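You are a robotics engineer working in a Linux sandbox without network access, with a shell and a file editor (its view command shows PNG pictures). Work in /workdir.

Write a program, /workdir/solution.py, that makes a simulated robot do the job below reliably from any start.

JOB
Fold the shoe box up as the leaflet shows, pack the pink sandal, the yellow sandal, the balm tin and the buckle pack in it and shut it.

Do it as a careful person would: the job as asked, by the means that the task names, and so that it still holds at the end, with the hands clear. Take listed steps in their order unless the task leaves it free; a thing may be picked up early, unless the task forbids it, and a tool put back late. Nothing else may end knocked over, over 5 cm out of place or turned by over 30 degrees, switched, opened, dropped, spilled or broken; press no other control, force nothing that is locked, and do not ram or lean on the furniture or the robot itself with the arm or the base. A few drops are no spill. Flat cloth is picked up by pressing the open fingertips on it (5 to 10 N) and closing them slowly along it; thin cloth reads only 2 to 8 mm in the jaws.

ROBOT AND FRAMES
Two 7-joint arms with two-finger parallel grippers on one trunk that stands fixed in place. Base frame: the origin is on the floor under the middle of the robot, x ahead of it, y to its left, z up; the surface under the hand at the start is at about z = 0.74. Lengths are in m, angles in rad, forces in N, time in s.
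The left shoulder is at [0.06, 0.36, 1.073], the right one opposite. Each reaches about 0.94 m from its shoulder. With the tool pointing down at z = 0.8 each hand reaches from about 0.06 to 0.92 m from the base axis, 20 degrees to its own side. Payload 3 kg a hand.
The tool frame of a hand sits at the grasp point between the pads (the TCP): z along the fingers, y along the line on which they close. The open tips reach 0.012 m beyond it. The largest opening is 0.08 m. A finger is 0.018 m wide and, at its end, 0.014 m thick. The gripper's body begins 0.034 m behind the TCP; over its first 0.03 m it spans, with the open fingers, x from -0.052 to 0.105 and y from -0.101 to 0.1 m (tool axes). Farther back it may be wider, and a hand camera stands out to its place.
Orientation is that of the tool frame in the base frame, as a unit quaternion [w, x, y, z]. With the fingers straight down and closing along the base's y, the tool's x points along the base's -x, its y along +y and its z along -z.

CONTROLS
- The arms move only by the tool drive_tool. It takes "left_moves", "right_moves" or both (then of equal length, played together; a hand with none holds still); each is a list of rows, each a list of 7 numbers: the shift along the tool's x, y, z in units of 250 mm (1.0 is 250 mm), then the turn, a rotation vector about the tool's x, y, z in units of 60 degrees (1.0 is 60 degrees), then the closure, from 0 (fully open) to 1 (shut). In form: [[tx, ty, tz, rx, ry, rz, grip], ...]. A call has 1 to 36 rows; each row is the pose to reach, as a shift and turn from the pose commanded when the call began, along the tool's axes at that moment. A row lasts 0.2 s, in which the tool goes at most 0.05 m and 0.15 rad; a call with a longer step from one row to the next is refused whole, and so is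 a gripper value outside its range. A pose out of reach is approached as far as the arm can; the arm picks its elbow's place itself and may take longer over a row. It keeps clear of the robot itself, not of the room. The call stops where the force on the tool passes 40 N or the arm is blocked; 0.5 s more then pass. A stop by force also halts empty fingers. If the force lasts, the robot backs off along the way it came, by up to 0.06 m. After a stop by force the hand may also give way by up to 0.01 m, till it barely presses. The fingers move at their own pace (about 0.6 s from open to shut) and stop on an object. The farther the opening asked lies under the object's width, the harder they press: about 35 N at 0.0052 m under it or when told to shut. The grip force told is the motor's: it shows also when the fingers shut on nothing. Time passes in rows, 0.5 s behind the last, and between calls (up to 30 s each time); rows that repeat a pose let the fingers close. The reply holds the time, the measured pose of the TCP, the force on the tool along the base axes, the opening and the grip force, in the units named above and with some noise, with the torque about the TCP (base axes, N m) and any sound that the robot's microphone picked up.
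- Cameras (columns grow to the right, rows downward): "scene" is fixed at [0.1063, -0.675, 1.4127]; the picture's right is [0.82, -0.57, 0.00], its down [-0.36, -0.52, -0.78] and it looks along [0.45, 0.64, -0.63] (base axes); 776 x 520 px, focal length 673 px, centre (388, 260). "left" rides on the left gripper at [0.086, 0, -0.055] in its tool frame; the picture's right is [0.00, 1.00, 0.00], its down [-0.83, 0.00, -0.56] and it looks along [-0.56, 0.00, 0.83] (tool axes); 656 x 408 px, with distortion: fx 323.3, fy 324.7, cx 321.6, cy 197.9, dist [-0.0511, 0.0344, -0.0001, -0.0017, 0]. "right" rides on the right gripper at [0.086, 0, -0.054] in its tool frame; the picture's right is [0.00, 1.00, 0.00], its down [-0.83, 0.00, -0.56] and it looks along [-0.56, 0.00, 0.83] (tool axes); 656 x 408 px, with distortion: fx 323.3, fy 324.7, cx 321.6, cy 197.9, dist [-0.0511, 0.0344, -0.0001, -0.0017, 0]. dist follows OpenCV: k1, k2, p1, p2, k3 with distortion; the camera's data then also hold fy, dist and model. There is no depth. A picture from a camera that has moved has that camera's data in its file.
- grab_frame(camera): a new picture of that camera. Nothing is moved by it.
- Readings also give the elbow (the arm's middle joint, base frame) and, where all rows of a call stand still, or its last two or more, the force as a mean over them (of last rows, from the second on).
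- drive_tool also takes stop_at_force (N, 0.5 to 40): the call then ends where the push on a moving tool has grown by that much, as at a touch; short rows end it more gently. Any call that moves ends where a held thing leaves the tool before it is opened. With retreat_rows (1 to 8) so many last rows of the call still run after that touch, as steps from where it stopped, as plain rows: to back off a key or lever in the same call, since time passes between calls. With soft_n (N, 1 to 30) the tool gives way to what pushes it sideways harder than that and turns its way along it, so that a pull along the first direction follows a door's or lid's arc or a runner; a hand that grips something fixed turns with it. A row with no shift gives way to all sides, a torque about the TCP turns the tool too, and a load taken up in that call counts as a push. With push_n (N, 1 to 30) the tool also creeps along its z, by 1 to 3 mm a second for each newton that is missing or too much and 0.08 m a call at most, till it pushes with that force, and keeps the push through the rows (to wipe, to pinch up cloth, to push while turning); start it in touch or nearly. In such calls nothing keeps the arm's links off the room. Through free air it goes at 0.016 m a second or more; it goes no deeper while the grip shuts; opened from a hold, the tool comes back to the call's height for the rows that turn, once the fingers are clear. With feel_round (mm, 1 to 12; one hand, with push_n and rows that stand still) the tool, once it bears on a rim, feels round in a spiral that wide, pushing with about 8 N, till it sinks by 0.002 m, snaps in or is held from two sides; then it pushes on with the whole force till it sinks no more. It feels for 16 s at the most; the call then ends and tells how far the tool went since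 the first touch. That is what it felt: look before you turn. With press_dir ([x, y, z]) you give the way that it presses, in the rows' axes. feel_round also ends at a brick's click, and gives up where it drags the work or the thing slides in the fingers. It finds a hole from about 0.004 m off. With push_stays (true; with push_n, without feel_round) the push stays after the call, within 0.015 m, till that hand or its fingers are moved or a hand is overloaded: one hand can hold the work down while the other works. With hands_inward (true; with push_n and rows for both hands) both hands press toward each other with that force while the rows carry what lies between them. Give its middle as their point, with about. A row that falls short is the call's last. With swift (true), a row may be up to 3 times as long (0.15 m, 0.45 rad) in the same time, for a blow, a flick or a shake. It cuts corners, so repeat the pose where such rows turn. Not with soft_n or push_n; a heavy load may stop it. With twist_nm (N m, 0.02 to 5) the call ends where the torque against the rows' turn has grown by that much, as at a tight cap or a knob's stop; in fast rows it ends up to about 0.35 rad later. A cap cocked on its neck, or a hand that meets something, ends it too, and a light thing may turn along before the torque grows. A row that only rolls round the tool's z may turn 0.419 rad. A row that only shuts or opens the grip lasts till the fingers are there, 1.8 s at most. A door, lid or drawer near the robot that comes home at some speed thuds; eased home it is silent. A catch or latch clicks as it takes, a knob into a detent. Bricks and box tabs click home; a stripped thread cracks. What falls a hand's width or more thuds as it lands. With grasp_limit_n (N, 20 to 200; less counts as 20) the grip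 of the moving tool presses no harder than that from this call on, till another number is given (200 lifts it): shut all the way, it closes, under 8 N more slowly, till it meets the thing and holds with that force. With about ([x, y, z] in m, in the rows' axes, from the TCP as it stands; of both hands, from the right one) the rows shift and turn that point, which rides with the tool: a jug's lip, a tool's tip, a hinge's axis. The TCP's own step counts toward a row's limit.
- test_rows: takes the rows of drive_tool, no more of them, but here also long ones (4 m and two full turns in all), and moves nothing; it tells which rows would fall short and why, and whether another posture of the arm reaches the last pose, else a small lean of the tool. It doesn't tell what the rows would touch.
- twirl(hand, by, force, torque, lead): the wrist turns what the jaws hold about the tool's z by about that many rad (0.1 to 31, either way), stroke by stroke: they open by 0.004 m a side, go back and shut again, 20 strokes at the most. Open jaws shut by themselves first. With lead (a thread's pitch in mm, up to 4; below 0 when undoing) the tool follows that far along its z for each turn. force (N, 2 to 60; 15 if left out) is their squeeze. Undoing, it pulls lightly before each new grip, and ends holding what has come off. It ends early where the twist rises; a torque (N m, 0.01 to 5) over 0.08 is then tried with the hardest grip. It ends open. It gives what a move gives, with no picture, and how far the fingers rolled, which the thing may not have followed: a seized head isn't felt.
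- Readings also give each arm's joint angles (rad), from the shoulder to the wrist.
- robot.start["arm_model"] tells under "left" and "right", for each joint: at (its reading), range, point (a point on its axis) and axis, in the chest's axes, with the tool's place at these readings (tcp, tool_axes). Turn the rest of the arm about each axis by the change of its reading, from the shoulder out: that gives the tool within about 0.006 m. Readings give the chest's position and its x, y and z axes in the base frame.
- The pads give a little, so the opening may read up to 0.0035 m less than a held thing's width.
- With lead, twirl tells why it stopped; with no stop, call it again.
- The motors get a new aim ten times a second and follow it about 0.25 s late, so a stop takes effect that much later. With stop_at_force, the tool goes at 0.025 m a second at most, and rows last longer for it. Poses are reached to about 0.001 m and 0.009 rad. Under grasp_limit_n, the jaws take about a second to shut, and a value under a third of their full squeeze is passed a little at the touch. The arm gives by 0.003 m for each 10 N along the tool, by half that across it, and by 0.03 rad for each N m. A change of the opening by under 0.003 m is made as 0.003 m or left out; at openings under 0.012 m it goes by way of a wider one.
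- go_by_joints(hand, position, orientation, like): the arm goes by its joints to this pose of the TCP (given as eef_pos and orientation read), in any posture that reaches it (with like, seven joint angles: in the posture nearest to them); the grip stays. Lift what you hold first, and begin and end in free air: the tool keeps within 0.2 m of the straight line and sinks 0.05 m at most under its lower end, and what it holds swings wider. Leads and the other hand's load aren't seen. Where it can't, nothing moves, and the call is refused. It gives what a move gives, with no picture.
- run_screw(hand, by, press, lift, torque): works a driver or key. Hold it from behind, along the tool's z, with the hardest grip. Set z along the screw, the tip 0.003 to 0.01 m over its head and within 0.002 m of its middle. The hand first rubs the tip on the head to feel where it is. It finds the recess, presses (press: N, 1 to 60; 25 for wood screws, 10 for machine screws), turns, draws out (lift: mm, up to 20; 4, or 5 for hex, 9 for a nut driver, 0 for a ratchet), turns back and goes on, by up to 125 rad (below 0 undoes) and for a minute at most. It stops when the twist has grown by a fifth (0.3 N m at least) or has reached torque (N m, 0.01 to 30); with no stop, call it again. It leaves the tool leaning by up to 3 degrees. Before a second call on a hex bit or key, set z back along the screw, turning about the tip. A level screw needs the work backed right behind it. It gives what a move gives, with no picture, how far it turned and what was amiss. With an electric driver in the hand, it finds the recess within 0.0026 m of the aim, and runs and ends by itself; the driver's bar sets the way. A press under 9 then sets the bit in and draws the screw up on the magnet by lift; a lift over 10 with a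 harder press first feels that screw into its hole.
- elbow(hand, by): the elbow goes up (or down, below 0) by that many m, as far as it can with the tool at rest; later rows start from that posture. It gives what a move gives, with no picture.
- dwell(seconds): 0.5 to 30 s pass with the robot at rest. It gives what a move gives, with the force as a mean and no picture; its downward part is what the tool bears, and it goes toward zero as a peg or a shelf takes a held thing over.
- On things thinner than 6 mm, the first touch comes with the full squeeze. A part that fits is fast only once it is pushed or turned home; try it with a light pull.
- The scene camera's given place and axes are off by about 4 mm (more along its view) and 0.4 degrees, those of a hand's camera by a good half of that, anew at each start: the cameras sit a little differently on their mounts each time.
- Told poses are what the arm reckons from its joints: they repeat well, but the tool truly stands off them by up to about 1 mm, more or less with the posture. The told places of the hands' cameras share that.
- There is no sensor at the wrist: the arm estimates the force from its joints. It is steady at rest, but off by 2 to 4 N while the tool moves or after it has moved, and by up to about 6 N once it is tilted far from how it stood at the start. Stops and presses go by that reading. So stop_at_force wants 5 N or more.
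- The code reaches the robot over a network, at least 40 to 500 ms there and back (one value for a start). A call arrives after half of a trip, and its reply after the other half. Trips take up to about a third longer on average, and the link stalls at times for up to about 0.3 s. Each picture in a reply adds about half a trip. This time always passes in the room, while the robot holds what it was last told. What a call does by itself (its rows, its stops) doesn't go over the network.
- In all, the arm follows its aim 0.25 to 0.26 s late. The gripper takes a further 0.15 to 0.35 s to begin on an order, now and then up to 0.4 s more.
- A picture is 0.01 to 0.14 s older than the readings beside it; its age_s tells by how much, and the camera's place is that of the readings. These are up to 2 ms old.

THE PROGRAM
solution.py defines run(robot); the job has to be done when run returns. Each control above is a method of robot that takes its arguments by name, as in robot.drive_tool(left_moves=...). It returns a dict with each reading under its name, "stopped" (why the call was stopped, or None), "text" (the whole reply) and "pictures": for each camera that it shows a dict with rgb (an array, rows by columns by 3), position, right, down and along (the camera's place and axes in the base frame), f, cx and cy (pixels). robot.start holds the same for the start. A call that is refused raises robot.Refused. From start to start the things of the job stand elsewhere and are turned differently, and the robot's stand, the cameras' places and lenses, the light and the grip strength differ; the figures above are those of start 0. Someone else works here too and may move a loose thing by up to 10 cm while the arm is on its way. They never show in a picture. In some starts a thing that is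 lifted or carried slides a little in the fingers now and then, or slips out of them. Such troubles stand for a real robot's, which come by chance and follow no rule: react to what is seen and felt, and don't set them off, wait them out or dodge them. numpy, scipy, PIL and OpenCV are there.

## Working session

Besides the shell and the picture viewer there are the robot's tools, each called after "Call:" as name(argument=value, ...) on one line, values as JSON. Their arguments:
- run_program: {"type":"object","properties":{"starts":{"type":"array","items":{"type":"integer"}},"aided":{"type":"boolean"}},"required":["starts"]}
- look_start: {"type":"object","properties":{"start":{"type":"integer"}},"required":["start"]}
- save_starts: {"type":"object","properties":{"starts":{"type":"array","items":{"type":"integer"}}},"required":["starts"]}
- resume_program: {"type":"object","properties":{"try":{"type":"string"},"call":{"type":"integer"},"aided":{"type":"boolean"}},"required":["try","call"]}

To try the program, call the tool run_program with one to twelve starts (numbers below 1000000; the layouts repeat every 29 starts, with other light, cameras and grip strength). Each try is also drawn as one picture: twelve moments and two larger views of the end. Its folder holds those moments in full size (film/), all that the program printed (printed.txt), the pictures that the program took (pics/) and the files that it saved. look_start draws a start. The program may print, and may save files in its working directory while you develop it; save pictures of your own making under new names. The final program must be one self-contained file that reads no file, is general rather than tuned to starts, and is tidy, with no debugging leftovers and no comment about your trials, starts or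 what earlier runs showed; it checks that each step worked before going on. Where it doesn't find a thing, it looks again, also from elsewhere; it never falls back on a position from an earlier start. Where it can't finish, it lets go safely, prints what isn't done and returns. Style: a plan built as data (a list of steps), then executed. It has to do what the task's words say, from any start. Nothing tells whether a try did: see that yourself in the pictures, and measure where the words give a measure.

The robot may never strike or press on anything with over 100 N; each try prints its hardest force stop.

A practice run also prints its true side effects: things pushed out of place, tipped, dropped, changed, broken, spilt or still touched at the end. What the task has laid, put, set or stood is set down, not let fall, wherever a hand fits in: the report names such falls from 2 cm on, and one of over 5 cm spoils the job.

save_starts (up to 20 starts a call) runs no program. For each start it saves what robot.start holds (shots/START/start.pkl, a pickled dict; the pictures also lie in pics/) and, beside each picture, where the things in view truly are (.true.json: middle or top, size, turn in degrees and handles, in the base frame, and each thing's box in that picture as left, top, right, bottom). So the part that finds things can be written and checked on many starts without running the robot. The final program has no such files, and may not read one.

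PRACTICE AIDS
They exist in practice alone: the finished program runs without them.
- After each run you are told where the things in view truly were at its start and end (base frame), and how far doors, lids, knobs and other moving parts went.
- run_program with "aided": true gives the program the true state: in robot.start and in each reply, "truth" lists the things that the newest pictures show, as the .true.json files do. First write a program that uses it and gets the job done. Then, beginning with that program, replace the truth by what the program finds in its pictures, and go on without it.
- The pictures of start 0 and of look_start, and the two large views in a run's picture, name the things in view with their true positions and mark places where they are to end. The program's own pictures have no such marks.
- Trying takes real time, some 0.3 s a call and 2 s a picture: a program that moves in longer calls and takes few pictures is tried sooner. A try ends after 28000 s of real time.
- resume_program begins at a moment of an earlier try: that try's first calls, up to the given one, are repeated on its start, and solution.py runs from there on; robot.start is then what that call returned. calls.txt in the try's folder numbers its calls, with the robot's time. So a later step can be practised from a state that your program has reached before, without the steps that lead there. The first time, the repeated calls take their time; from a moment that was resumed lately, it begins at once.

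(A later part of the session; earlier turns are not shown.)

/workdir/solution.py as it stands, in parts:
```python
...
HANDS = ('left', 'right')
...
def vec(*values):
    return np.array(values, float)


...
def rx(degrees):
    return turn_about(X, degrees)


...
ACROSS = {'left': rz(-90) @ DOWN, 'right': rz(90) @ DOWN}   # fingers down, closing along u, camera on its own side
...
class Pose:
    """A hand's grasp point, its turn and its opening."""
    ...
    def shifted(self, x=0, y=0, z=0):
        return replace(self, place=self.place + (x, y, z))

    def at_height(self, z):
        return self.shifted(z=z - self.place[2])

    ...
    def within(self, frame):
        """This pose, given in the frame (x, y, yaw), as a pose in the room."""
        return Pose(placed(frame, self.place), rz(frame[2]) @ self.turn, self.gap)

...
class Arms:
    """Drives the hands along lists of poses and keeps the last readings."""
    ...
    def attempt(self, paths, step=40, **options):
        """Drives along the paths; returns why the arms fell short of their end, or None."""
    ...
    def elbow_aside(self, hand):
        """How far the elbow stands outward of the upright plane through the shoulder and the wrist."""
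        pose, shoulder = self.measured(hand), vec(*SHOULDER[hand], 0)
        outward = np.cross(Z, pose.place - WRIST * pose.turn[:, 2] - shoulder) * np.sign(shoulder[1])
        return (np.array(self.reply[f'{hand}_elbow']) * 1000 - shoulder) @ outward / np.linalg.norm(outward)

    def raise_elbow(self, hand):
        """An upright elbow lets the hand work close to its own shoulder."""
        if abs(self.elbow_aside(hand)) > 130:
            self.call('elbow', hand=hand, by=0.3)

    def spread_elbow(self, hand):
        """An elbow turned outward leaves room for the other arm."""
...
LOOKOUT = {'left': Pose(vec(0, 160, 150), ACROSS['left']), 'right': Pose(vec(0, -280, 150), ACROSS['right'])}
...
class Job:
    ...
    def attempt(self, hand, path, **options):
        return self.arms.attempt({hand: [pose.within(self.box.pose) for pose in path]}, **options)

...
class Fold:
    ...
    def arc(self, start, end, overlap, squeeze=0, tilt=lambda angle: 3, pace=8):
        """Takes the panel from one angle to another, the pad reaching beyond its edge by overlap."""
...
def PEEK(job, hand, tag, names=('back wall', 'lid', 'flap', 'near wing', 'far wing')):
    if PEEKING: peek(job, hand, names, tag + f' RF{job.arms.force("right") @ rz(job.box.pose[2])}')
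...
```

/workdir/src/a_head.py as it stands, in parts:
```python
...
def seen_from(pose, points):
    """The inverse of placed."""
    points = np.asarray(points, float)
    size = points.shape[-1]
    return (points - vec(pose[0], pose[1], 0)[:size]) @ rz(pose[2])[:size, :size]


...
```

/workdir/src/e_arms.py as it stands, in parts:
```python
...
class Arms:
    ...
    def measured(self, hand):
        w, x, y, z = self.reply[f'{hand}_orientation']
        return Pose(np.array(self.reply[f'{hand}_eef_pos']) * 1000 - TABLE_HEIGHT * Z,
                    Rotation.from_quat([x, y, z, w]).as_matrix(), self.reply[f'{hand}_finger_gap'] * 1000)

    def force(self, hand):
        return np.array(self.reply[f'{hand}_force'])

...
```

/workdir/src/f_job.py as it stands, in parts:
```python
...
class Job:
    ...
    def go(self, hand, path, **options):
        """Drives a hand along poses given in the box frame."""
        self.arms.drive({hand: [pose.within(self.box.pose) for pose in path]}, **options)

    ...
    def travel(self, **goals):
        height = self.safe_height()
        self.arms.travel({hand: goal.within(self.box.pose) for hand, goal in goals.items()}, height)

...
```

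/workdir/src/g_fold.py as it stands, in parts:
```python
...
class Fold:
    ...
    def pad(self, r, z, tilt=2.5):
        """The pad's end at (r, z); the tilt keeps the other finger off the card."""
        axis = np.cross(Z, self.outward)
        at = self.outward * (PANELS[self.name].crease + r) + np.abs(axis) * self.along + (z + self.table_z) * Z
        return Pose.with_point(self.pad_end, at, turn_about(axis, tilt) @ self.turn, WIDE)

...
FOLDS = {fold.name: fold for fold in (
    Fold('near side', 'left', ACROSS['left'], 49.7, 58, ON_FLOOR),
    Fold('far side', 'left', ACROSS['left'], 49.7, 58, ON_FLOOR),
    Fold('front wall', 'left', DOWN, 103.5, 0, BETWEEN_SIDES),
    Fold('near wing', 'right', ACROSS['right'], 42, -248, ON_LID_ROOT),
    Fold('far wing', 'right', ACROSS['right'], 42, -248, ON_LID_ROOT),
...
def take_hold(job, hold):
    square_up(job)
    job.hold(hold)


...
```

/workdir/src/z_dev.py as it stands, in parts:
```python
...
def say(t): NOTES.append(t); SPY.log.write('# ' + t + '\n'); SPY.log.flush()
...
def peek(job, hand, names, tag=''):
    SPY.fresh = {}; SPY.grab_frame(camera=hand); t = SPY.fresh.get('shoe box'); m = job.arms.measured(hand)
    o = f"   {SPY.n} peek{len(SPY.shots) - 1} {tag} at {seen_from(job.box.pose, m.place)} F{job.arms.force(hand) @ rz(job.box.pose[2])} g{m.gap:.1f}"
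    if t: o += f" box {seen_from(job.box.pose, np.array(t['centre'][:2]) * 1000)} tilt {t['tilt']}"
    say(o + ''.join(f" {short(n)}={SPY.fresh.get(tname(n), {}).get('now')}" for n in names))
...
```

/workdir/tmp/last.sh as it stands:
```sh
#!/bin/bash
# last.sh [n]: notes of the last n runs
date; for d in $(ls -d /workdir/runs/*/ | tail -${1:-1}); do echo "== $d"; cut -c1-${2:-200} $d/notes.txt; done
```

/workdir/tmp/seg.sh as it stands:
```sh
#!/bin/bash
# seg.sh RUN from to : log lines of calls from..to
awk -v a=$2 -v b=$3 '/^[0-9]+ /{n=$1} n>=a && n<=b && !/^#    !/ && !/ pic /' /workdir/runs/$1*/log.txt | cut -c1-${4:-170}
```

```bash
cd /workdir; grep -E "^# [0-9]+ @" runs/074_start15/log.txt runs/074_start5/log.txt runs/074_start21/log.txt| head -30; tmp/seg.sh 074_start15 26 60 170
cat > tmp/x2.py <<'E'
def AFTER(job):
    name = 'near side'; fold = FOLDS[name]; take_hold(job, fold.hold)
    length, hand, depth = fold.length, fold.hand, 9
    def pk(tag): peek(job, hand, [name], tag + f' R{job.arms.force("right")} {seen_from(job.box.pose, job.arms.measured("right").place)}')
    job.travel(**{hand: fold.pad(length + 6, 70)}); pk('over')
    job.go(hand, [fold.pad(length + 6, z) for z in (15, 6, 3, 2, 1, 0, -1, -2, -2)]); pk('touch')
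    felt = job.arms.measured(hand)
    fold = replace(fold, table_z=float(np.clip((felt.place + felt.turn @ fold.pad_end)[2], -2, 2))); say(f'table z {fold.table_z}')
    job.go(hand, [fold.pad(length + r, -0.8 - 1.2 * np.clip(-1.3 * r / depth, 0, 1)) for r in (5, *range(3, -depth - 1, -1))]); pk('load')
    for z in (-1, 0, 1, 2, 3, 4, 6, 8):
        depth += 0.7
        job.go(hand, [fold.pad(length - depth, z)]); pk(f'z{z} d{depth:.1f}')
E
./build.py from=074_start15:3 last=2 extra=tmp/x2.py
```

```text
runs/074_start15/log.txt:# 0 @0 0s find the blank and the things
runs/074_start15/log.txt:# 1 @10 11s make room for folding
runs/074_start15/log.txt:# 2 @10 11s square the blank up
runs/074_start15/log.txt:# 3 @25 43s prise up the near side
runs/074_start5/log.txt:# 0 @0 0s find the blank and the things
runs/074_start5/log.txt:# 1 @10 13s make room for folding
runs/074_start5/log.txt:# 2 @22 46s square the blank up
runs/074_start5/log.txt:# 3 @58 111s prise up the near side
runs/074_start5/log.txt:# 4 @153 300s prise up the far side
runs/074_start5/log.txt:# 5 @172 337s stand the far side up
runs/074_start5/log.txt:# 6 @184 370s stand the near side up
runs/074_start5/log.txt:# 7 @251 530s fold the near front ear in
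runs/074_start5/log.txt:# 8 @263 556s fold the far front ear in
runs/074_start5/log.txt:# 9 @275 582s fold the near back ear in
runs/074_start5/log.txt:# 10 @291 628s fold the far back ear in
runs/074_start5/log.txt:# 11 @303 658s set the sides upright
runs/074_start5/log.txt:# 12 @326 705s stand the front wall up
runs/074_start5/log.txt:# 13 @344 755s roll the inner wall in
runs/074_start5/log.txt:# 14 @353 785s press its tabs into the slots
runs/074_start5/log.txt:# 15 @367 808s make room for the right arm
runs/074_start5/log.txt:# 16 @367 808s prise up the near wing
runs/074_start5/log.txt:# 17 @410 898s fold the near wing
runs/074_start5/log.txt:# 18 @422 930s prise up the far wing
runs/074_start21/log.txt:# 0 @0 0s find the blank and the things
runs/074_start21/log.txt:# 1 @10 11s make room for folding
runs/074_start21/log.txt:# 2 @34 62s square the blank up
runs/074_start21/log.txt:# 3 @49 84s prise up the near side
runs/074_start21/log.txt:# 4 @90 167s prise up the far side
runs/074_start21/log.txt:# 5 @131 240s stand the far side up
runs/074_start21/log.txt:# 6 @143 270s stand the near side up
26 45s spread_elbow:718 | l [0.2 158.9 150.3] F[0.3 -0.7 -0.3] g80.0 | r [-1. -281.5 300.5] F[-0.1 -0.5 -0.8] g80.0
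27 48s spread_elbow:718 | l [0.2 158.9 150.4] F[0.6 -0.6 -0.4] g80.0 | r [97.5 -435.4 340. ] F[0.3 0.1 -0.7] g80.0
28 54s spread_elbow:719 | l [0.1 158.9 150.3] F[0.3 -1.3 -0.1] g80.0 | r [97.5 -435.5 340.4] F[-0.1 0.6 -0.5] g80.0
29 57s hold:837 | l [0.2 160.3 150.2] F[-0.6 -1.6 0.1] g80.0 | r [0.1 -48.4 108. ] F[-0.7 -1.2 -1. ] g70.1
#    30 look10 d[-0.2 -0.5] -0.0 err [-0.8 -1.3] 0.0
31 60s hold:844 | l [0.2 160.7 150.2] F[-0.5 -1.4 -1.4] g80.0 | r [0.1 -48.2 17.3] F[-1.5 -3.6 8.2] g69.8
32 61s hold:845 | l [0. 160.6 150.4] F[-0.4 -1.1 -1.4] g80.0 | r [0.3 -47.8 17.1] F[-4. -8.9 21.2] g69.8
33 63s lift_edge:1022 | l [-123.7 58. 84.3] F[0.6 -0.5 -0.1] g80.0 | r [0.7 -47.3 17. ] F[-2.7 -6.9 20.4] g69.8
34 66s lift_edge:1023 | l [-123.4 58.1 14.1] F[0.2 0.8 11.2] g80.0 | r [0.8 -47.1 17. ] F[-2.5 -6.8 20.4] g69.8
35 69s lift_edge:1026 | l [-113.2 58.2 14.1] F[-13.9 -0.2 10.4] g80.0 | r [1.8 -46.9 17.2] F[-0. -5.5 21. ] g70.1
36 71s lift_edge:1029 | l [-102.2 58.5 34.6] F[0.1 -1.4 -1.1] g80.0 | r [2.9 -47.1 17. ] F[2. -5.2 20.5] g69.1
37 72s lift_edge:1031 | l [-124.2 58.2 18.4] F[-0.2 -1.2 -1.4] g80.0 | r [2.8 -47. 17. ] F[1.6 -4.9 20.4] g69.1
38 74s prise:1043 | l [-124.3 58.1 109.5] F[1.1 -2. -1.9] g80.0 | r [2.8 -46.9 17. ] F[1.6 -4.5 20.4] g69.1
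39 76s prise:1043 | l [-0.1 160.6 150.6] F[-0.4 -0.8 -1.5] g80.0 | r [2.7 -46.9 17. ] F[0.6 -4.9 21.4] g69.1
#    40 look11 d[5.3 1.1] -1.4 err [-0.5 -0.6] -0.4 ns=1(0)
41 78s prise:1044 | l [-123.5 57.6 85.4] F[-0.4 -2.9 0.2] g80.0 | r [-1.5 -47.9 17. ] F[1.1 -4. 20.9] g69.1
42 82s prise:1053 | l [-120.6 58.3 84.1] F[0.7 -0.2 0.1] g80.0 | r [-0.8 -47.8 17. ] F[1.5 -4.5 22.4] g69.4
43 83s prise:1055 | l [-119.9 58. 109.7] F[0.9 -2.5 -0.5] g80.0 | r [-0.8 -47.7 17. ] F[1.2 -4. 21.9] g69.4
44 85s prise:1055 | l [-0.8 160.2 150.1] F[-1. -2. -1.] g80.0 | r [-0.8 -47.6 17.2] F[0.9 -4.4 22.5] g69.4
#    45 look12 d[ 1.8 -0.2] -0.9 err [ 0.3 -0.9] -0.3 ns=1(0)
46 87s let_go:850 | l [-4.7 160.2 149.7] F[-1.7 -1.9 -1.9] g80.0 | r [-4.3 -47.4 99.7] F[-0.3 -0.2 -1.5] g70.1
# >> prise up the near side: the near side stays flat
47 88s withdraw:862 | l [-4.8 160.2 149.8] F[-1.1 -1.7 -1.6] g80.0 | r [-5.4 -47.5 110.2] F[0.5 -0.1 -1.7] g70.1
48 90s withdraw:864 | l [0.2 160. 149.4] F[-0.5 -1.1 0.2] g80.0 | r [-1.5 -279.9 151.3] F[-0.5 -0.5 0.3] g78.1
49 92s hold:837 | l [0. 160.4 149.5] F[-0.3 -0.3 0.4] g80.0 | r [1. -48.1 109.7] F[-0.9 -1.2 -1. ] g70.1
#    50 look13 d[-0.8 -0.4] 0.0 err [-0.5 -1.3] -0.2
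51 95s hold:844 | l [0.9 160.3 149.7] F[-1. -1.6 0.5] g80.0 | r [1.1 -47.8 17.4] F[-2.4 -2.4 9.7] g69.8
52 96s hold:845 | l [0.8 160.1 149.8] F[-1. -1.5 0.2] g80.0 | r [1.3 -47.5 17.3] F[-4. -7.1 20.3] g69.8
53 98s lift_edge:1022 | l [-123.6 57.8 83.8] F[-1.5 -0.4 0.7] g80.0 | r [1.3 -47.3 17.2] F[-1.7 -4.7 21.5] g69.8
54 101s lift_edge:1023 | l [-123.5 58. 14.1] F[1.1 -0.1 13.2] g80.0 | r [1.4 -47.2 17.2] F[-1.3 -4.2 21.3] g69.8
55 104s lift_edge:1026 | l [-113.7 58.5 13.9] F[-15.9 2.4 10.8] g80.0 | r [2.2 -47.3 17.2] F[0.4 -3.6 20.2] g70.1
56 106s lift_edge:1029 | l [-101.5 58. 34.9] F[-1. -0.7 -1.5] g80.0 | r [4.7 -47.3 17.2] F[3.3 -5.3 23.2] g69.8
57 108s lift_edge:1031 | l [-123.7 58.1 18.5] F[0.1 -0.1 -1.5] g80.0 | r [4.6 -47.1 17.2] F[3.6 -4.1 22.2] g69.8
58 109s prise:1043 | l [-124.3 58.7 110.1] F[0.2 -0.8 0. ] g80.0 | r [4.4 -47. 17.2] F[1.5 -6. 22.6] g69.8
59 111s prise:1043 | l [-0.5 159.8 150. ] F[0.7 0.4 -1.1] g80.0 | r [4.3 -46.9 17.2] F[1.6 -3.5 23.4] g69.8
#    60 look14 d[4.6 0.8] -1.1 err [ 0.1 -0.9] -0.3 ns=1(0)
resume 074_start15 call 25
```

Call:
resume_program(try="074_start15", call=25, aided=true)

```text
start 15: the program ran to its end; ended at 76 s after 29 calls; force stops 0; side effects: bx box is still touched; bx box right side is still touched; picture: runs/077_start15/film.png
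truly, at the start (base frame, m): shoe box middle [0.431, 0.125, 0.741], turned -149.0 degrees; pink sandal middle [0.334, 0.388, 0.76], turned 12.0 degrees; shoe box inside top [0.432, 0.124, 0.743], turned -149.0 degrees; yellow sandal middle [0.358, -0.315, 0.76], turned -106.0 degrees; balm tin middle [0.576, 0.348, 0.75], turned 38.0 degrees; buckle pack middle [0.565, -0.357, 0.751], turned -54.0 degrees; shoe box left front ear middle [0.488, 0.285, 0.741], turned to -0.0 degrees (shut 90.0, open 0.0); shoe box left side middle [0.543, 0.193, 0.741], turned to 0.0 degrees (shut 90.0, open 0.0); shoe box lid flap middle [0.589, -0.135, 0.741], turned to 0.0 degrees (shut 90.0, open 0.0); box leaflet middle [0.79, 0.112, 0.873], turned -84.0 degrees; shoe box left back ear middle [0.598, 0.103, 0.741], turned to 0.0 degrees (shut 90.0, open 0.0); shoe box lid middle [0.539, -0.052, 0.741], turned to 0.0 degrees (shut 90.0, open 0.0); shoe box front wall middle [0.376, 0.216, 0.741], turned to -0.0 degrees (shut 90.0, open 0.0); shoe box wall top middle [0.362, 0.24, 0.741], turned to -0.0 degrees (shut 90.0, open 0.0); shoe box inner wall middle [0.347, 0.263, 0.741], turned to -0.0 degrees (shut 90.0, open 0.0); shoe box right lid wing middle [0.437, -0.118, 0.741], turned to 0.0 degrees (shut 90.0, open 0.0)
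truly, at the end (base frame, m): shoe box middle [0.479, 0.082, 0.741], turned 175.0 degrees; pink sandal middle [0.334, 0.388, 0.76], turned 12.0 degrees; shoe box inside top [0.479, 0.08, 0.743], turned 175.0 degrees; yellow sandal middle [0.358, -0.315, 0.76], turned -106.0 degrees; balm tin middle [0.576, 0.348, 0.75], turned 38.0 degrees; shoe box right front ear middle [0.358, 0.201, 0.745], turned to 0.0 degrees (shut 90.0, open 0.0); shoe box back wall middle [0.469, -0.024, 0.741], turned to 0.0 degrees (shut 90.0, open 0.0); shoe box right side middle [0.348, 0.094, 0.745], turned to 7.2 degrees (shut 90.0, open 0.0); shoe box front wall middle [0.489, 0.188, 0.742], turned to 0.1 degrees (shut 90.0, open 0.0); shoe box wall top middle [0.491, 0.215, 0.742], turned to -0.1 degrees (shut 90.0, open 0.0); shoe box left side middle [0.609, 0.07, 0.742], turned to 0.0 degrees (shut 90.0, open 0.0); shoe box right back ear middle [0.339, -0.011, 0.745], turned to 0.2 degrees (shut 90.0, open 0.0); shoe box inner wall middle [0.494, 0.243, 0.742], turned to -0.0 degrees (shut 90.0, open 0.0); shoe box lid middle [0.459, -0.125, 0.742], turned to -0.0 degrees (shut 90.0, open 0.0); shoe box right lid wing middle [0.339, -0.117, 0.742], turned to 0.0 degrees (shut 90.0, open 0.0); shoe box left lid wing middle [0.579, -0.139, 0.742], turned to 0.0 degrees (shut 90.0, open 0.0)
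truly, parts that move: shoe box left front ear turns from 90 (shut) to 0 (open) degrees: -0 at the start, -0 to -0 on the way, 0 at the end; shoe box left side turns from 90 (shut) to 0 (open) degrees: 0 at the start, 0 to 0 on the way, 0 at the end; shoe box lid flap turns from 90 (shut) to 0 (open) degrees: 0 at the start, 0 to 0 on the way, -0 at the end; shoe box left back ear turns from 90 (shut) to 0 (open) degrees: 0 at the start, 0 to 0.2 on the way, 0.2 at the end; shoe box lid turns from 90 (shut) to 0 (open) degrees: 0 at the start, 0 to 0 on the way, -0 at the end; shoe box front wall turns from 90 (shut) to 0 (open) degrees: -0 at the start, -0 to 0.1 on the way, 0.1 at the end; shoe box wall top turns from 90 (shut) to 0 (open) degrees: -0 at the start, -0.1 to -0 on the way, -0.1 at the end; shoe box inner wall turns from 90 (shut) to 0 (open) degrees: -0 at the start, -0 to -0 on the way, -0 at the end
   54 peek11 z8 d14.6 R[ 5.1 -5.8 20.3] [  3.9 -46.8  17.3] at [-107.4   60.4   20.4] F[-12.1   3.1  -1.6] g80.0 box [6.8 1.8] tilt 0 ns=7.2 in step 0, 0 troubles, 44s real
```

```bash
cd /workdir; tmp/last.sh 1 200
```

```text
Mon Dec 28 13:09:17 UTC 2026
== /workdir/runs/077_start15/
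END
   30 look0 d[-0.2 -0.5] -0.0 err [-0.8 -1.3] 0.0
   34 peek1 over R[-3.8 -7.3 20. ] [  0.2 -47.1  17.1] at [-123.5   58.    84. ] F[-0.4 -0.8  0.3] g80.0 box [0.8 1.3] tilt 0 ns=0.0
   36 peek2 touch R[-3.2 -6.3 19.9] [  0.3 -46.9  17.2] at [-123.    58.1   14.2] F[ 3.1 -0.1 10.9] g79.4 box [0.7 2.3] tilt 0 ns=0.0
table z 0.8462554074666127
   38 peek3 load R[ 0.9 -4.4 20.8] [  1.1 -46.7  17.3] at [-113.4   58.4   13.9] F[-16.2   1.2   8.4] g80.0 box [2.7 2.5] tilt 0 ns=0.0
   40 peek4 z-1 d9.7 R[ 1.9 -3.6 20.5] [  1.6 -46.6  17.4] at [-112.6   59.2   14.2] F[-12.2  -1.    5.6] g80.0 box [2.7 2.5] tilt 0 ns=0.0
   42 peek5 z0 d10.4 R[ 2.7 -4.2 20.4] [  2.4 -46.8  17.4] at [-111.    59.6   14. ] F[-11.3   0.7   3.6] g80.0 box [3.8 1.5] tilt 0 ns=0.0
   44 peek6 z1 d11.1 R[ 2.8 -4.1 20.5] [  2.6 -46.8  17.4] at [-110.4   60.    14.5] F[-11.5   0.6  -1.8] g80.0 box [4.8 1.6] tilt 0 ns=0.3
   46 peek7 z2 d11.8 R[ 3.2 -4.1 20.3] [  2.7 -46.8  17.3] at [-110.2   59.9   14.6] F[-12.7   2.   -2.2] g80.0 box [4.8 1.6] tilt 0 ns=0.3
   48 peek8 z3 d12.5 R[ 3.7 -4.1 20.1] [  2.9 -46.8  17.3] at [-109.7   59.9   15.9] F[-12.7   2.2  -2.5] g80.0 box [4.8 1.6] tilt 0 ns=1.7
   50 peek9 z4 d13.2 R[ 3.8 -6.5 20.6] [  3.4 -46.9  17.3] at [-108.8   60.2   16.8] F[-13.5   4.5  -0.8] g80.0 box [5.8 1.7] tilt 0 ns=2.9
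   52 peek10 z6 d13.9 R[ 4.7 -6.  20.3] [  3.6 -46.8  17.3] at [-108.3   60.1   18.5] F[-12.8   5.1  -1.5] g80.0 box [5.8 1.7] tilt 0 ns=4.9
   54 peek11 z8 d14.6 R[ 5.1 -5.8 20.3] [  3.9 -46.8  17.3] at [-107.4   60.4   20.4] F[-12.1   3.1  -1.6] g80.0 box [6.8 1.8] tilt 0 ns=7.2
```

```bash
cd /workdir; for r in 21 15 5 2 0 10 13 27; do echo "== $r"; grep -B2 -E "^   ! (stopped|.*blocked)" runs/074_start$r/log.txt | grep -v -E "^#|^--" | cut -c1-165 | sed 's/(the readings.*//' | grep -B2 -E "limit" | head -24; done
```

```text
== 21
58 107s lift_edge:1023 | l [-122.2 58.4 14. ] F[0.8 1.9 8. ] g79.2 | r [0.6 -48. 17. ] F[-1.3 -4.6 22.3] g69.0
59 110s lift_edge:1026 | l [-113.1 59.6 14.1] F[-0.7 -0.5 -0.1] g79.4 | r [1.8 -48. 17.3] F[-2.2 0.3 3.5] g69.0
   ! stopped in row 13 (left hand): the force on the tool passed its limit at 40 N 
68 126s lift_edge:1023 | l [-122.7 57.8 14. ] F[0.9 2.3 8.1] g79.2 | r [0.5 -47.7 17. ] F[-0.8 -3.1 23. ] g69.9
69 130s lift_edge:1026 | l [-114. 58.6 14.3] F[0.9 -0.2 -0.1] g79.4 | r [1.4 -48.1 17.3] F[-1.2 1.2 3.2] g69.9
   ! stopped in row 14 (right hand): the force on the tool passed its limit at 40 N 
97 179s lift_edge:1023 | l [122.5 57.3 13.9] F[-2.9 0.7 5.1] g79.0 | r [0.3 -46.6 17. ] F[-1.2 -5. 21.5] g69.9
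98 182s lift_edge:1026 | l [113.9 58.3 13.7] F[-0.6 0.2 0.9] g79.4 | r [-0.3 -46.5 17.4] F[-1. -0.5 3.2] g69.9
   ! stopped in row 13 (right hand): the force on the tool passed its limit at 40 N 
109 203s bear_on_edge:1012 | l [111.8 59.6 14.2] F[11.3 3.5 -0.2] g80.0 | r [-2. -47.1 16.8] F[-3.7 -2.7 23.1] g69.9
110 204s lift_edge:1029 | l [110.3 61.4 16.8] F[-0.9 -0.1 0. ] g79.4 | r [-3.6 -46.9 17.9] F[-1.1 2.2 2.2] g69.9
   ! stopped in row 2 (right hand): the force on the tool passed its limit at 40 N 
--
310 638s lock_tabs:1159 | l [0.7 73.8 22.9] F[0.1 4.7 1. ] g26.8 | r [-0.6 -195.6 16. ] F[0.1 -0.3 22.3] g69.5
311 639s lock_tabs:1159 | l [0.4 76.5 24. ] F[0.6 4.1 0.3] g11.4 | r [-0.3 -195.8 16.4] F[0.7 -0.3 5.4] g69.7
   ! stopped in row 2 (left hand): the force on the tool passed its limit at 40 N 
== 15
136 252s lift_edge:1023 | l [-122.3 58.6 14. ] F[2.7 -0.1 14.5] g79.0 | r [0.5 -47.1 17.4] F[-0.6 -4.9 21.2] g69.8
137 255s lift_edge:1026 | l [-114.8 59. 14.3] F[-1.1 -1.2 0. ] g80.0 | r [0.6 -47. 17.7] F[0.5 -0.2 0. ] g69.8
   ! stopped in row 12 (left hand): the force on the tool passed its limit at 40 N 
== 5
30 60s go_both:791 | l [-0.2 144.9 15. ] F[-0.3 4.1 0.1] g80.2 | r [0.7 -284.5 15.3] F[0.9 -5.1 1.2] g80.2
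31 65s square_up:992 | l [-23.1 139.8 15.1] F[-0.8 3.1 0.5] g80.2 | r [107.2 -270.2 14.9] F[-0.1 -3.5 5.5] g79.8
   ! stopped in row 20 (right hand): the force on the tool passed its limit at 40 N 
40 82s go_both:791 | l [-0.5 145.1 15.4] F[0.4 1.3 1.4] g80.2 | r [0.4 -285.7 15. ] F[0.6 -5.2 6.2] g80.2
41 84s square_up:992 | l [-0.5 145. 15.6] F[-0.4 1.4 -0.1] g80.2 | r [7.3 -285.2 15.1] F[-0.6 -2.5 1.9] g79.8
   ! stopped in row 4 (right hand): the force on the tool passed its limit at 40 N 
190 382s swing:1064 | l [-121.5 -0.8 84.3] F[-0.5 0.3 0.2] g80.2 | r [0.2 -194.6 15.9] F[-2.3 -5.6 20.5] g68.8
191 388s swing:1065 | l [-34.1 -1.3 39.2] F[-2.6 0.3 2.2] g80.2 | r [2.3 -194.5 16.2] F[0.6 -0.5 4.4] g68.8
   ! stopped in row 21 (left hand): the force on the tool passed its limit at 40 N 
203 418s swing:1064 | l [-89.6 -0.3 83.5] F[-0.6 0.8 0.1] g80.2 | r [0.7 -194.5 15.9] F[-3.8 -4.6 20.9] g69.9
204 422s swing:1065 | l [-33.2 -0.6 39.1] F[0.6 1.3 4.7] g80.2 | r [2.7 -194.2 16.3] F[-0.5 1.5 4.6] g69.9
   ! stopped in row 14 (left hand): the force on the tool passed its limit at 42 N 
== 2
436 939s set_down:1400 | l [0.6 -35.3 22.5] F[-0.9 1.8 5.1] g46.8 | r [2.6 -280.1 226.8] F[0.2 0.3 -0.7] g79.8
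437 940s set_down:1403 | l [0.8 -35.2 22.6] F[-0.3 -0.6 -0.5] g56.7 | r [2.7 -280.2 226.7] F[0.3 0.4 -0.7] g79.8
   ! stopped in row 1 (left hand): the force on the tool passed its limit at 40 N 
== 0
378 754s lock_tabs:1155 | l [0.6 79.3 20.6] F[-0.9 13.7 3.4] g25.9 | r [0.3 -196.6 16.1] F[0.8 -8.2 20.4] g69.8
379 756s lock_tabs:1155 | l [1.3 83.7 22.8] F[-2.6 0.9 6.3] g2.9 | r [0.2 -196.4 16.5] F[0.2 0.9 2. ] g69.7
   ! stopped in row 2 (left hand): the force on the tool passed its limit at 40 N 
== 10
245 499s roll_front:1141 | l [0.1 68.4 61.5] F[-11. 3.4 34.9] g39.2 | r [-0. -194.5 16.1] F[-7.4 -6.8 23.5] g69.8
246 500s roll_front:1142 | l [1.6 67.9 60.9] F[1.5 -0.7 4.4] g39.6 | r [1. -194.3 16.4] F[-2.2 -1.9 2.4] g69.8
   ! stopped in row 2 (left hand): the force on the tool passed its limit at 41 N 
== 13
257 517s lock_tabs:1167 | l [-0.3 72.3 107.3] F[-0.9 -4.3 -2.8] g24.5 | r [0.2 -192.7 15.8] F[2.2 -3.8 21.9] g70.0
258 519s lock_tabs:1167 | l [0.5 100.3 120.7] F[3.7 -3.3 -0.9] g48.3 | r [-5.2 -178.7 25.7] F[0.2 0.8 4.9] g69.4
   ! stopped in row 8 (left hand): the force on the tool passed its limit at 42 N 
--
268 538s lock_tabs:1155 | l [-1.3 85.2 23.4] F[-0. 21. 5.5] g27.5 | r [-0.2 -196.6 15.9] F[0.5 -13.9 20.6] g69.7
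269 539s lock_tabs:1155 | l [-1.3 86.2 23.3] F[1.3 0.7 1.1] g3.1 | r [0.4 -195.8 16.5] F[0.6 1.2 2.1] g69.7
   ! stopped in row 2 (right hand): the force on the tool passed its limit at 40 N 
280 562s lock_tabs:1155 | l [-0.3 84.8 24.2] F[1.2 20.8 5.7] g27.2 | r [0.6 -197.8 16. ] F[2.4 -14. 19.6] g70.4
281 562s lock_tabs:1155 | l [-0.2 87.6 24.8] F[-0.4 -0.4 1.7] g4.1 | r [0.5 -197.3 16.5] F[1.6 -0.6 0.4] g70.4
   ! stopped in row 2 (right hand): the force on the tool passed its limit at 40 N 
== 27
204 455s lock_tabs:1155 | l [1.3 68.5 20.5] F[-1.8 3.1 -0.7] g33.3 | r [1.4 -193.9 17.8] F[-2.6 -0.5 3.8] g69.8
   ! stopped in row 3 (left hand): the force on the tool passed its limit at 40 N 
--
301 607s lock_tabs:1155 | l [1.3 79. 21.5] F[0.5 13.3 3.3] g26.3 | r [2. -196.4 15.6] F[-5.7 -8.9 22.3] g70.0
302 608s lock_tabs:1155 | l [1.2 83.6 22.8] F[-1.6 2.4 1.2] g2.9 | r [3.2 -197.8 16. ] F[-0.7 -2.4 1.8] g69.5
   ! stopped in row 2 (right hand): the force on the tool passed its limit at 40 N 
```

```bash
cd /workdir; tmp/seg.sh 074_start5 172 251 150 | grep -v -E "hold:|spread|crease_side|withdraw"; echo; tmp/seg.sh 074_start5 422 520 160 | grep -v -E "hold:|spread|withdraw|prise:" | head -50
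```

```text
172 337s let_go:850 | l [1.9 159.5 149.6] F[-0.5 1. 0.2] g80.2 | r [2.8 -49. 101.3] F[1.1 -1.3 -0.2] g69.2
# 5 @172 337s stand the far side up
#    175 look36 d[ 0.5 -0.8] -0.1 err [-0.2 -1.5] -0.2
178 348s swing:1064 | l [121.5 -0.2 84.4] F[0.2 1.8 1.1] g80.2 | r [-1. -194.1 16.1] F[-3.4 -6.2 20.8] g69.2
179 353s swing:1065 | l [36.1 -0.7 39.1] F[5.1 4.6 23.9] g80.2 | r [-1.2 -193.4 15.9] F[-2.7 -3.8 20.8] g69.2
180 363s swing:1066 | l [32.2 -0.5 33.3] F[0.3 2.8 14.1] g80.2 | r [-1.2 -193.4 15.9] F[-2.8 -3.8 20.7] g69.2
181 366s swing:1067 | l [88.5 -0.3 83.9] F[0.4 0.4 -0.3] g80.2 | r [-1.2 -193.4 15.9] F[-3.1 -4.2 20.9] g69.2
#    184 look37 d[-1.6  1. ] 0.5 err [ 0.3 -1.3] 0.3 fs=90 ffe=-21 fbe=-15(-21)
# 6 @184 370s stand the near side up
#    187 look38 d[ 0.1 -0.2] -0.0 err [ 0.5 -1.5] 0.3
190 382s swing:1064 | l [-121.5 -0.8 84.3] F[-0.5 0.3 0.2] g80.2 | r [0.2 -194.6 15.9] F[-2.3 -5.6 20.5] g68.8
191 388s swing:1065 | l [-34.1 -1.3 39.2] F[-2.6 0.3 2.2] g80.2 | r [2.3 -194.5 16.2] F[0.6 -0.5 4.4] g68.8
   ! stopped in row 21 (left hand): the force on the tool passed its limit at 40 N (the readings are from after the stop); the commanded pose is now t
192 398s swing:1066 | l [-34.2 -1.1 39.1] F[-2.9 0.4 2.8] g80.2 | r [2.3 -194.5 16.2] F[0.1 0.5 4.3] g68.8
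193 401s swing:1067 | l [-90.6 0.2 82.2] F[0.2 1.4 -0.8] g80.2 | r [1.8 -194.5 16.1] F[-1.2 -0.1 3.5] g69.2
#    196 look39 d[16.9 -0.8] -1.9 err [ 0.3 -1.8] -0.6 fbe=-7(-21) ns=74 nfe=-2 nbe=1(-1)
# >> stand the near side up: the near side does not stand
#    200 look40 d[-0.2  0.4] 0.0 err [ 0.2 -1.4] -0.6 fbe=-12(-21)
203 418s swing:1064 | l [-89.6 -0.3 83.5] F[-0.6 0.8 0.1] g80.2 | r [0.7 -194.5 15.9] F[-3.8 -4.6 20.9] g69.9
204 422s swing:1065 | l [-33.2 -0.6 39.1] F[0.6 1.3 4.7] g80.2 | r [2.7 -194.2 16.3] F[-0.5 1.5 4.6] g69.9
   ! stopped in row 14 (left hand): the force on the tool passed its limit at 42 N (the readings are from after the stop); the commanded pose is now t
205 433s swing:1066 | l [-33.5 -0.2 39.2] F[-0.2 0.1 3.8] g80.2 | r [2.7 -194.1 16.3] F[-0.9 0.2 6.2] g69.9
206 435s swing:1067 | l [-89.9 0.7 81.4] F[0.3 0.1 -0.8] g80.2 | r [2.8 -194. 16.4] F[-0.9 0.7 5.9] g69.9
#    209 look41 d[11.4  0.3] -0.7 err [-0.5 -1.5] -0.2 fbe=-9(-21) ns=77 nfe=-2 nbe=1(-1)
# >> stand the near side up: the near side does not stand
212 446s locate:1352 | l [0.2 160.5 149.5] F[-0.5 0.6 -0.3] g80.2 | r [62.3 -394.1 199.9] F[-0.1 -1.6 1.6] g77.5
214 451s pick:1369 | l [0.3 160.5 149.5] F[-0.5 0.7 1.5] g80.2 | r [62.4 -394.5 119.5] F[0.3 -2.2 2.2] g77.5
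216 453s pick:1377 | l [0.2 160.6 149.5] F[-0.2 0.9 1.1] g80.2 | r [62.9 -394.3 37.9] F[-0.1 -1.8 2. ] g54.3
217 455s pick:1378 | l [0.3 160.8 149.5] F[-0.5 0.9 1.5] g80.2 | r [62.4 -394.9 20.6] F[-1. -1.4 0.9] g54.3
218 457s pick:1379 | l [0.3 160.5 149.5] F[-0.8 0.6 1.4] g80.2 | r [62.3 -395. 20.1] F[-0.8 -1.6 0.6] g33.1
219 459s set_down:1399 | l [-0. 160.1 149.2] F[-0.4 -0.1 -0.3] g80.2 | r [74.6 -391.8 38. ] F[-0.5 -0.9 0.7] g32.7
220 461s set_down:1400 | l [0.1 160.1 149.2] F[-1.5 1.3 -0.6] g80.2 | r [74.8 -392.2 20.1] F[-1.1 -0.8 1. ] g32.7
221 463s set_down:1403 | l [0.2 160. 149.2] F[0.8 1.1 -0.6] g80.2 | r [74.5 -393.1 109.3] F[-0.8 -2.3 0.9] g42.9
222 467s locate:1352 | l [0.1 160. 149.2] F[-0.1 0.7 -0.7] g80.2 | r [74.8 -392.4 200.7] F[-0.6 -1.2 2.1] g79.4
224 471s take_by_ends:968 | l [0.1 160.1 149.2] F[0.1 1.1 -0.4] g80.2 | r [-0.5 -279.9 150.1] F[-0.4 -1.4 1. ] g79.4
#    226 look45 d[-0.1 -0.1] 0.1 err [-0.6 -1.5] -0.2 fbe=-18
227 476s take_by_ends:970 | l [-0.2 152.8 72.8] F[0.1 1.1 1.2] g80.2 | r [-0.2 -294. 73.5] F[-0.8 -1.1 3.1] g79.4
228 478s go_both:791 | l [0.5 146.9 15.8] F[0.2 2. 0.7] g80.2 | r [-0.2 -287.2 15.4] F[-0.5 -1.8 3. ] g79.4
229 479s go_both:791 | l [0.1 145.5 15.8] F[0.3 1.8 0.1] g80.2 | r [0.3 -285.3 15.2] F[-0.3 -1.7 3.4] g79.4
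230 480s go_both:791 | l [0.5 145. 15.7] F[-0.1 4.4 -0.2] g80.2 | r [0.1 -285.1 15.1] F[-0.1 -3.8 3. ] g79.8
231 482s square_up:992 | l [-27.1 139.4 15.8] F[1.2 4.2 0.3] g80.2 | r [-18.7 -290.4 15.1] F[1.5 -3.4 3.3] g80.2
232 483s square_up:995 | l [-0. 151.5 16.1] F[-0.4 0.3 0.2] g80.2 | r [0.1 -284.1 15. ] F[1.3 -0.9 3.5] g79.4
233 484s square_up:995 | l [-0.1 151.7 16. ] F[-0.5 0.6 0.2] g80.2 | r [0.1 -292.1 15.3] F[1.5 -0.5 2.8] g79.4
234 486s square_up:996 | l [0.8 152.6 110. ] F[-0.1 1.7 0.1] g80.2 | r [0.7 -292.9 109.8] F[0.1 -1.2 0.7] g79.4
235 491s square_up:996 | l [0.5 160.7 150.4] F[-0.4 1.1 -0.6] g80.2 | r [0.3 -280. 149.9] F[0.7 -1.5 1.3] g79.4
#    237 look47 d[0.3 0.5] -0.1 err [ 0.4 -0.5] -0.1
#    242 look49 d[-0.1 -0.2] -0.1 err [ 0.3 -0.7] -0.1
245 510s swing:1064 | l [-89.5 0.3 84.9] F[0.6 1.1 -0.2] g80.2 | r [-0.1 -195.7 16. ] F[-2.7 -6.5 20.4] g70.7
246 513s swing:1065 | l [-34.4 -0.7 38.1] F[-18. 5. 31.] g80.2 | r [0.2 -195.6 16. ] F[-1.6 -7.2 22.1] g70.7
247 524s swing:1066 | l [-29.7 -0.5 30.4] F[-3.7 1.7 9.4] g80.2 | r [0.2 -195.5 16. ] F[-2.4 -7.1 20.4] g70.7
248 527s swing:1067 | l [-89. -0.1 83.8] F[0. 1.5 -0.8] g80.2 | r [0.3 -195.5 16. ] F[-2.3 -7.2 20.3] g70.7
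#    251 look50 d[ 1. -0.] -0.1 err [ 0.3 -0.9] -0.3 ns=95 nfe=-37 nbe=-36(-37)
# 7 @251 530s fold the near front ear in

#    422 look74 d[ 0.3 -1.3] 0.3 err [-0.6 -0.4] -0.4 nw=98(98)
# 18 @422 930s prise up the far wing
#    425 look75 d[-0.4  0.2] -0.1 err [-0.9 -1.1] 0.5
428 941s lift_edge:1022 | l [-0.3 -149.7 16.8] F[-4.4 7.9 21. ] g69.9 | r [110.6 -248.3 82.9] F[-0.1 -1.4 1.2] g80.2
429 943s lift_edge:1023 | l [-0.2 -149.8 16.8] F[-2.4 6.9 19.5] g69.9 | r [110.3 -248.3 37.5] F[-0.9 -0.8 1.4] g80.2
   ! right hand out of reach, approached as far as the arm can: row 2 (row 2: the arm would meet the other arm; short by 0.009 m and 0.0 rad)
# >> prise up the far wing: a pose is out of reach
   ! left hand out of reach, approached as far as the arm can: row 1 (row 1: the arm would meet the other arm; short by 0.031 m and 0.0 rad)
   ! left hand out of reach, approached as far as the arm can: row 3 (row 3: the arm would meet the other arm; short by 0.021 m and 0.0 rad)
#    435 look76 d[ 0.4 -0.5] 0.0 err [-0.5 -0.7] -0.5
438 960s lift_edge:1022 | l [1.2 -150.2 16.9] F[-2.2 6.4 19.8] g69.9 | r [111. -248.2 83.4] F[-0.4 -1.5 0.5] g80.2
439 961s lift_edge:1023 | l [1.2 -150.2 16.9] F[-2. 6.5 20.2] g69.9 | r [110.7 -248.1 37.7] F[0.4 -0.4 1.2] g80.2
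   ! right hand out of reach, approached as far as the arm can: row 2 (row 2: the arm would meet the other arm; short by 0.009 m and 0.0 rad)
# >> prise up the far wing: a pose is out of reach
   ! left hand out of reach, approached as far as the arm can: row 1 (row 1: the arm would meet the other arm; short by 0.031 m and 0.0 rad)
   ! left hand out of reach, approached as far as the arm can: row 3 (row 3: the arm would meet the other arm; short by 0.021 m and 0.0 rad)
#    445 look77 d[ 0.2 -1. ] -0.0 err [-0.4 -0.7] -0.5
448 978s lift_edge:1022 | l [0.1 -149.7 16.8] F[-4. 7.6 20.2] g69.9 | r [110.8 -248.2 83.3] F[0.4 -2.2 0.1] g80.2
449 980s lift_edge:1023 | l [0.1 -149.7 16.8] F[-4.2 6.8 20.8] g69.9 | r [111.4 -248.2 37. ] F[-2.2 -1.7 1.2] g80.2
   ! right hand out of reach, approached as far as the arm can: row 2 (row 2: the arm would meet the other arm; short by 0.008 m and 0.0 rad)
# >> prise up the far wing: a pose is out of reach
   ! left hand out of reach, approached as far as the arm can: row 1 (row 1: the arm would meet the other arm; short by 0.031 m and 0.0 rad)
   ! left hand out of reach, approached as far as the arm can: row 3 (row 3: the arm would meet the other arm; short by 0.021 m and 0.0 rad)
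#    455 look78 d[-0.2 -0.5] 0.0 err [-0.6 -1.2] -0.5
458 996s lift_edge:1022 | l [0.7 -150.1 16.9] F[-2. 7.6 19.3] g70.3 | r [110.8 -248.1 83.9] F[-1.8 -1. 1.9] g80.2
459 998s lift_edge:1023 | l [0.7 -150.1 16.9] F[-2.5 7.4 21.7] g70.3 | r [111.3 -247.8 37.4] F[-0.6 -2. 2.1] g80.2
   ! right hand out of reach, approached as far as the arm can: row 2 (row 2: the arm would meet the other arm; short by 0.008 m and 0.0 rad)
# >> prise up the far wing: a pose is out of reach
   ! left hand out of reach, approached as far as the arm can: row 1 (row 1: the arm would meet the other arm; short by 0.031 m and 0.0 rad)
   ! left hand out of reach, approached as far as the arm can: row 3 (row 3: the arm would meet the other arm; short by 0.021 m and 0.0 rad)
# FAILED
```

```bash
cd /workdir; ls runs/074_start5/ runs/074_start5/film; grep -n -E "raise_elbow|spread_elbow" runs/074_start5/log.txt | tail -8 | cut -c1-120; grep "box \[" runs/074_start{5,2}/notes.txt; cat tmp/air.py | head -60
```

```text
runs/074_start5/:
calls.txt
film
film.png
log.txt
notes.txt
pics
printed.txt
shots.pkl
solution.py
states.pkl

runs/074_start5/film:
00_0s.png
01_46s.png
02_85s.png
03_124s.png
04_174s.png
05_248s.png
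06_313s.png
07_446s.png
08_622s.png
09_766s.png
10_898s.png
11_1005s.png
375:306 667s spread_elbow:719 | l [-0.8 166.4 16.7] F[-3.2 5.4 20.8] g71.1 | r [111.1 -432.1 340.8] F[0. -1.2 1.8] g78.3
378:309 675s raise_elbow:713 | l [0. 159.8 149.8] F[0.3 1.5 0.1] g77.9 | r [-0.8 -196.6 108.6] F[0.2 -1.8 1.7] g69.2
380:#    ! 309 raise_elbow:713 left hand out of reach, approached as far as the arm can: row 1
454:368 810s spread_elbow:718 | l [0.4 159.2 300.9] F[0.2 0.2 -0.7] g80.2 | r [-0.1 -195. 15.8] F[-1.2 -7.4 21.9] g70.3
455:369 814s spread_elbow:718 | l [36. 283.5 340.8] F[0.1 0.5 0. ] g80.2 | r [-0.1 -195. 15.8] F[-1.4 -7.1 22. ] g70.3
456:370 816s spread_elbow:719 | l [35.2 283.7 340.7] F[-0.1 0.1 0.5] g80.2 | r [-0.1 -195. 15.8] F[-1.3 -7.9 22.3] g70.3
459:373 822s raise_elbow:713 | l [1.1 -149.8 110.7] F[0.5 1.9 0.2] g71.1 | r [0.4 -278.6 150.6] F[0.6 -1. 1.1] g80.2
461:#    ! 373 raise_elbow:713 right hand out of reach, approached as far as the arm can: row 1
runs/074_start5/notes.txt:   box [436.3  90.9 -28.7] work [474.  80.  -6.] edge 250 margin 16
runs/074_start2/notes.txt:   box [571.2 -13.5  -7.3] work [532.  80.   0.] edge 348 margin 14
# air.py "frames" "steps" variantsfile mode : really drives the recorded waypoints 8 mm higher, logging elbows
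import glob, pickle, sys, numpy as np
frames, steps, variants = sys.argv[1], eval(sys.argv[2]), eval(open(sys.argv[3]).read())
base = ''.join(l for p in sorted(glob.glob('/workdir/src/[a-y]_*.py')) for l in open(p) if not l.lstrip().startswith('PEEK('))
MOCK = open('/workdir/tmp/dry.py').read().split("lstrip().startswith('PEEK(')))\n")[1].replace("print(n, title, len(REC), len(keep), tol)", "pass").split('pickle.dump')[0]
D = {}
for name, subs in variants.items():
    s = base
    for a, b in subs:
        assert a in s, a
        s = s.replace(a, b)
    g = {'__name__': '__main__'}; exec(s + MOCK, g)
    D |= {f'{k.split()[0]} {name}': v for k, v in g['out'].items() if steps is None or int(k.split()[0]) in steps}
src = ''.join(open(p).read() for p in ('/workdir/src/a_head.py', '/workdir/src/e_arms.py'))
src += f'''
SHOULDER = dict(left=vec(60, 360), right=vec(60, -360))
import re
np.set_printoptions(suppress=True, precision=1, linewidth=200)
D = {D!r}
FRAMES = {frames}
UP = {sys.argv[4]}
def swivel(arms, h):
    S = vec(60, 360 if h == 'left' else -360, 333); m = arms.measured(h); W = m.place - 210 * m.turn[:, 2]; E = np.array(arms.reply[h + '_elbow']) * 1000 - 740 * Z
    n = np.cross(Z, W - S); n /= np.linalg.norm(n); up = np.cross(W - S, n); up /= np.linalg.norm(up)
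    return f"{{h[0]}} {{np.degrees(np.arctan2((E - S) @ n, (E - S) @ up)):4.0f}}"
def run(robot):
    arms = Arms(robot); out = open('reach.txt', 'w')
    for frames in FRAMES:
        for title, rows in D.items():
            frame = (frames[0], frames[1 + (int(title.split()[0]) > 14)], 0)
            P = [{{h: Pose(np.array(p) + 8 * Z, Rotation.from_quat(q).as_matrix(), 80).within(frame) for h, (p, q, g) in r.items()}} for r in rows]
            n = arms.reply['clock']
            try:
                for h in HANDS: arms.spread_elbow(h)
            except Trouble as t: out.write(f'{{frame}} spread {{t}}\\n')
            n = arms.reply['clock'] - n
            try: arms.travel(P[0], 130)
            except Trouble as t: out.write(f'{{frame}} travel {{t}}\\n')
            o = f'{{frame}} {{title}} {{n:.0f}}s:'
            for k in range(0, len(P), 7):
                if False:
                    for h in HANDS: arms.spread_elbow(h)
                f = arms.attempt({{h: [r[h] for r in P[k:k + 7]] for h in HANDS}})
                o += f" | {{swivel(arms, 'left')}} {{swivel(arms, 'right')}}"
                if f: o += ' !' + ' '.join(f'{{h[0]}} {{w[:30]}} {{s}}' for h, w, s in re.findall(r'(left|right) hand out of reach.*?\\(row \\d+: ([^;]*); short by ([0-9.]*) m', arms.reply['text'])) + str(arms.reply['stopped'] or '')
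            out.write(o + '\\n')
'''
open('/workdir/solution.py', 'w').write(src)
```

View /workdir/runs/074_start5/film/10_898s.png

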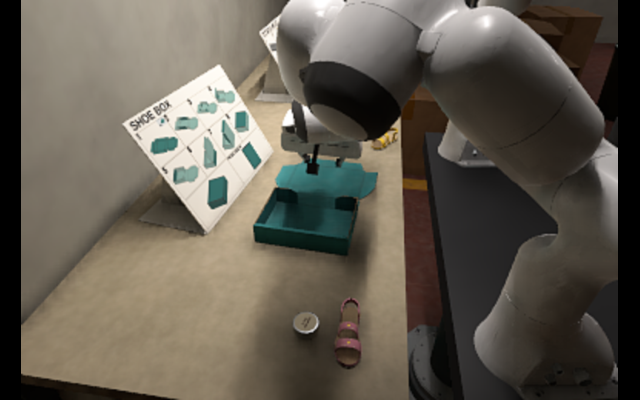

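```bash
cd /workdir; cat > tmp/air3.py <<'E'
import glob
s = ''.join(l for p in sorted(glob.glob('/workdir/src/[a-y]_*.py')) for l in open(p) if not l.lstrip().startswith('PEEK('))
s += '''
import re
def run(robot):
    arms = Arms(robot); out = []
    for frame in [(474, 80, -6), (474, 80, 8), (632, 80, -8), (420, 80, -8), (370, 110, -8), (370, 110, 4)]:
        for lean, along in ((16, -248), (21, -250)):
            W = lambda p: p.shifted(z=50).within(frame)
            try:
                arms.travel({h: LOOKOUT[h].at_height(200).within(frame) for h in HANDS}, 200)
                arms.spread_elbow('left')
                arms.travel(dict(left=W(Pose(vec(0, -149, 18), rx(-lean) @ ACROSS['left'], 70))), 200); arms.raise_elbow('right')
            except Trouble as t: out.append(f'{frame} {lean} {t}')
            o = f'{frame} {lean}:'
            for name in ('near wing', 'far wing'):
                fold = replace(FOLDS[name], along=along)
                for path in ([fold.pad(48, 70), fold.pad(48, 0), fold.pad(30, 0)], fold.arc(15, 168, 10, pace=30), [fold.pad(22, 70)]):
                    f = arms.attempt(dict(right=[W(p) for p in path]))
                    o += f' | {arms.elbow_aside("left"):.0f} {arms.elbow_aside("right"):.0f}'
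                    if f: o += ' !' + ' '.join(f'{h[0]} {w[-14:]} {s}' for h, w, s in re.findall(r'(left|right) hand out of reach.*?\\(row \\d+: ([^;]*); short by ([0-9.]*) m', arms.reply['text'])) + str(arms.reply['stopped'] or '')[:60]
            out.append(o)
    open('reach.txt', 'w').write('\\n'.join(out))
'''
open('/workdir/solution.py', 'w').write(s)
E
python tmp/air3.py
```

```text
(no output)
```

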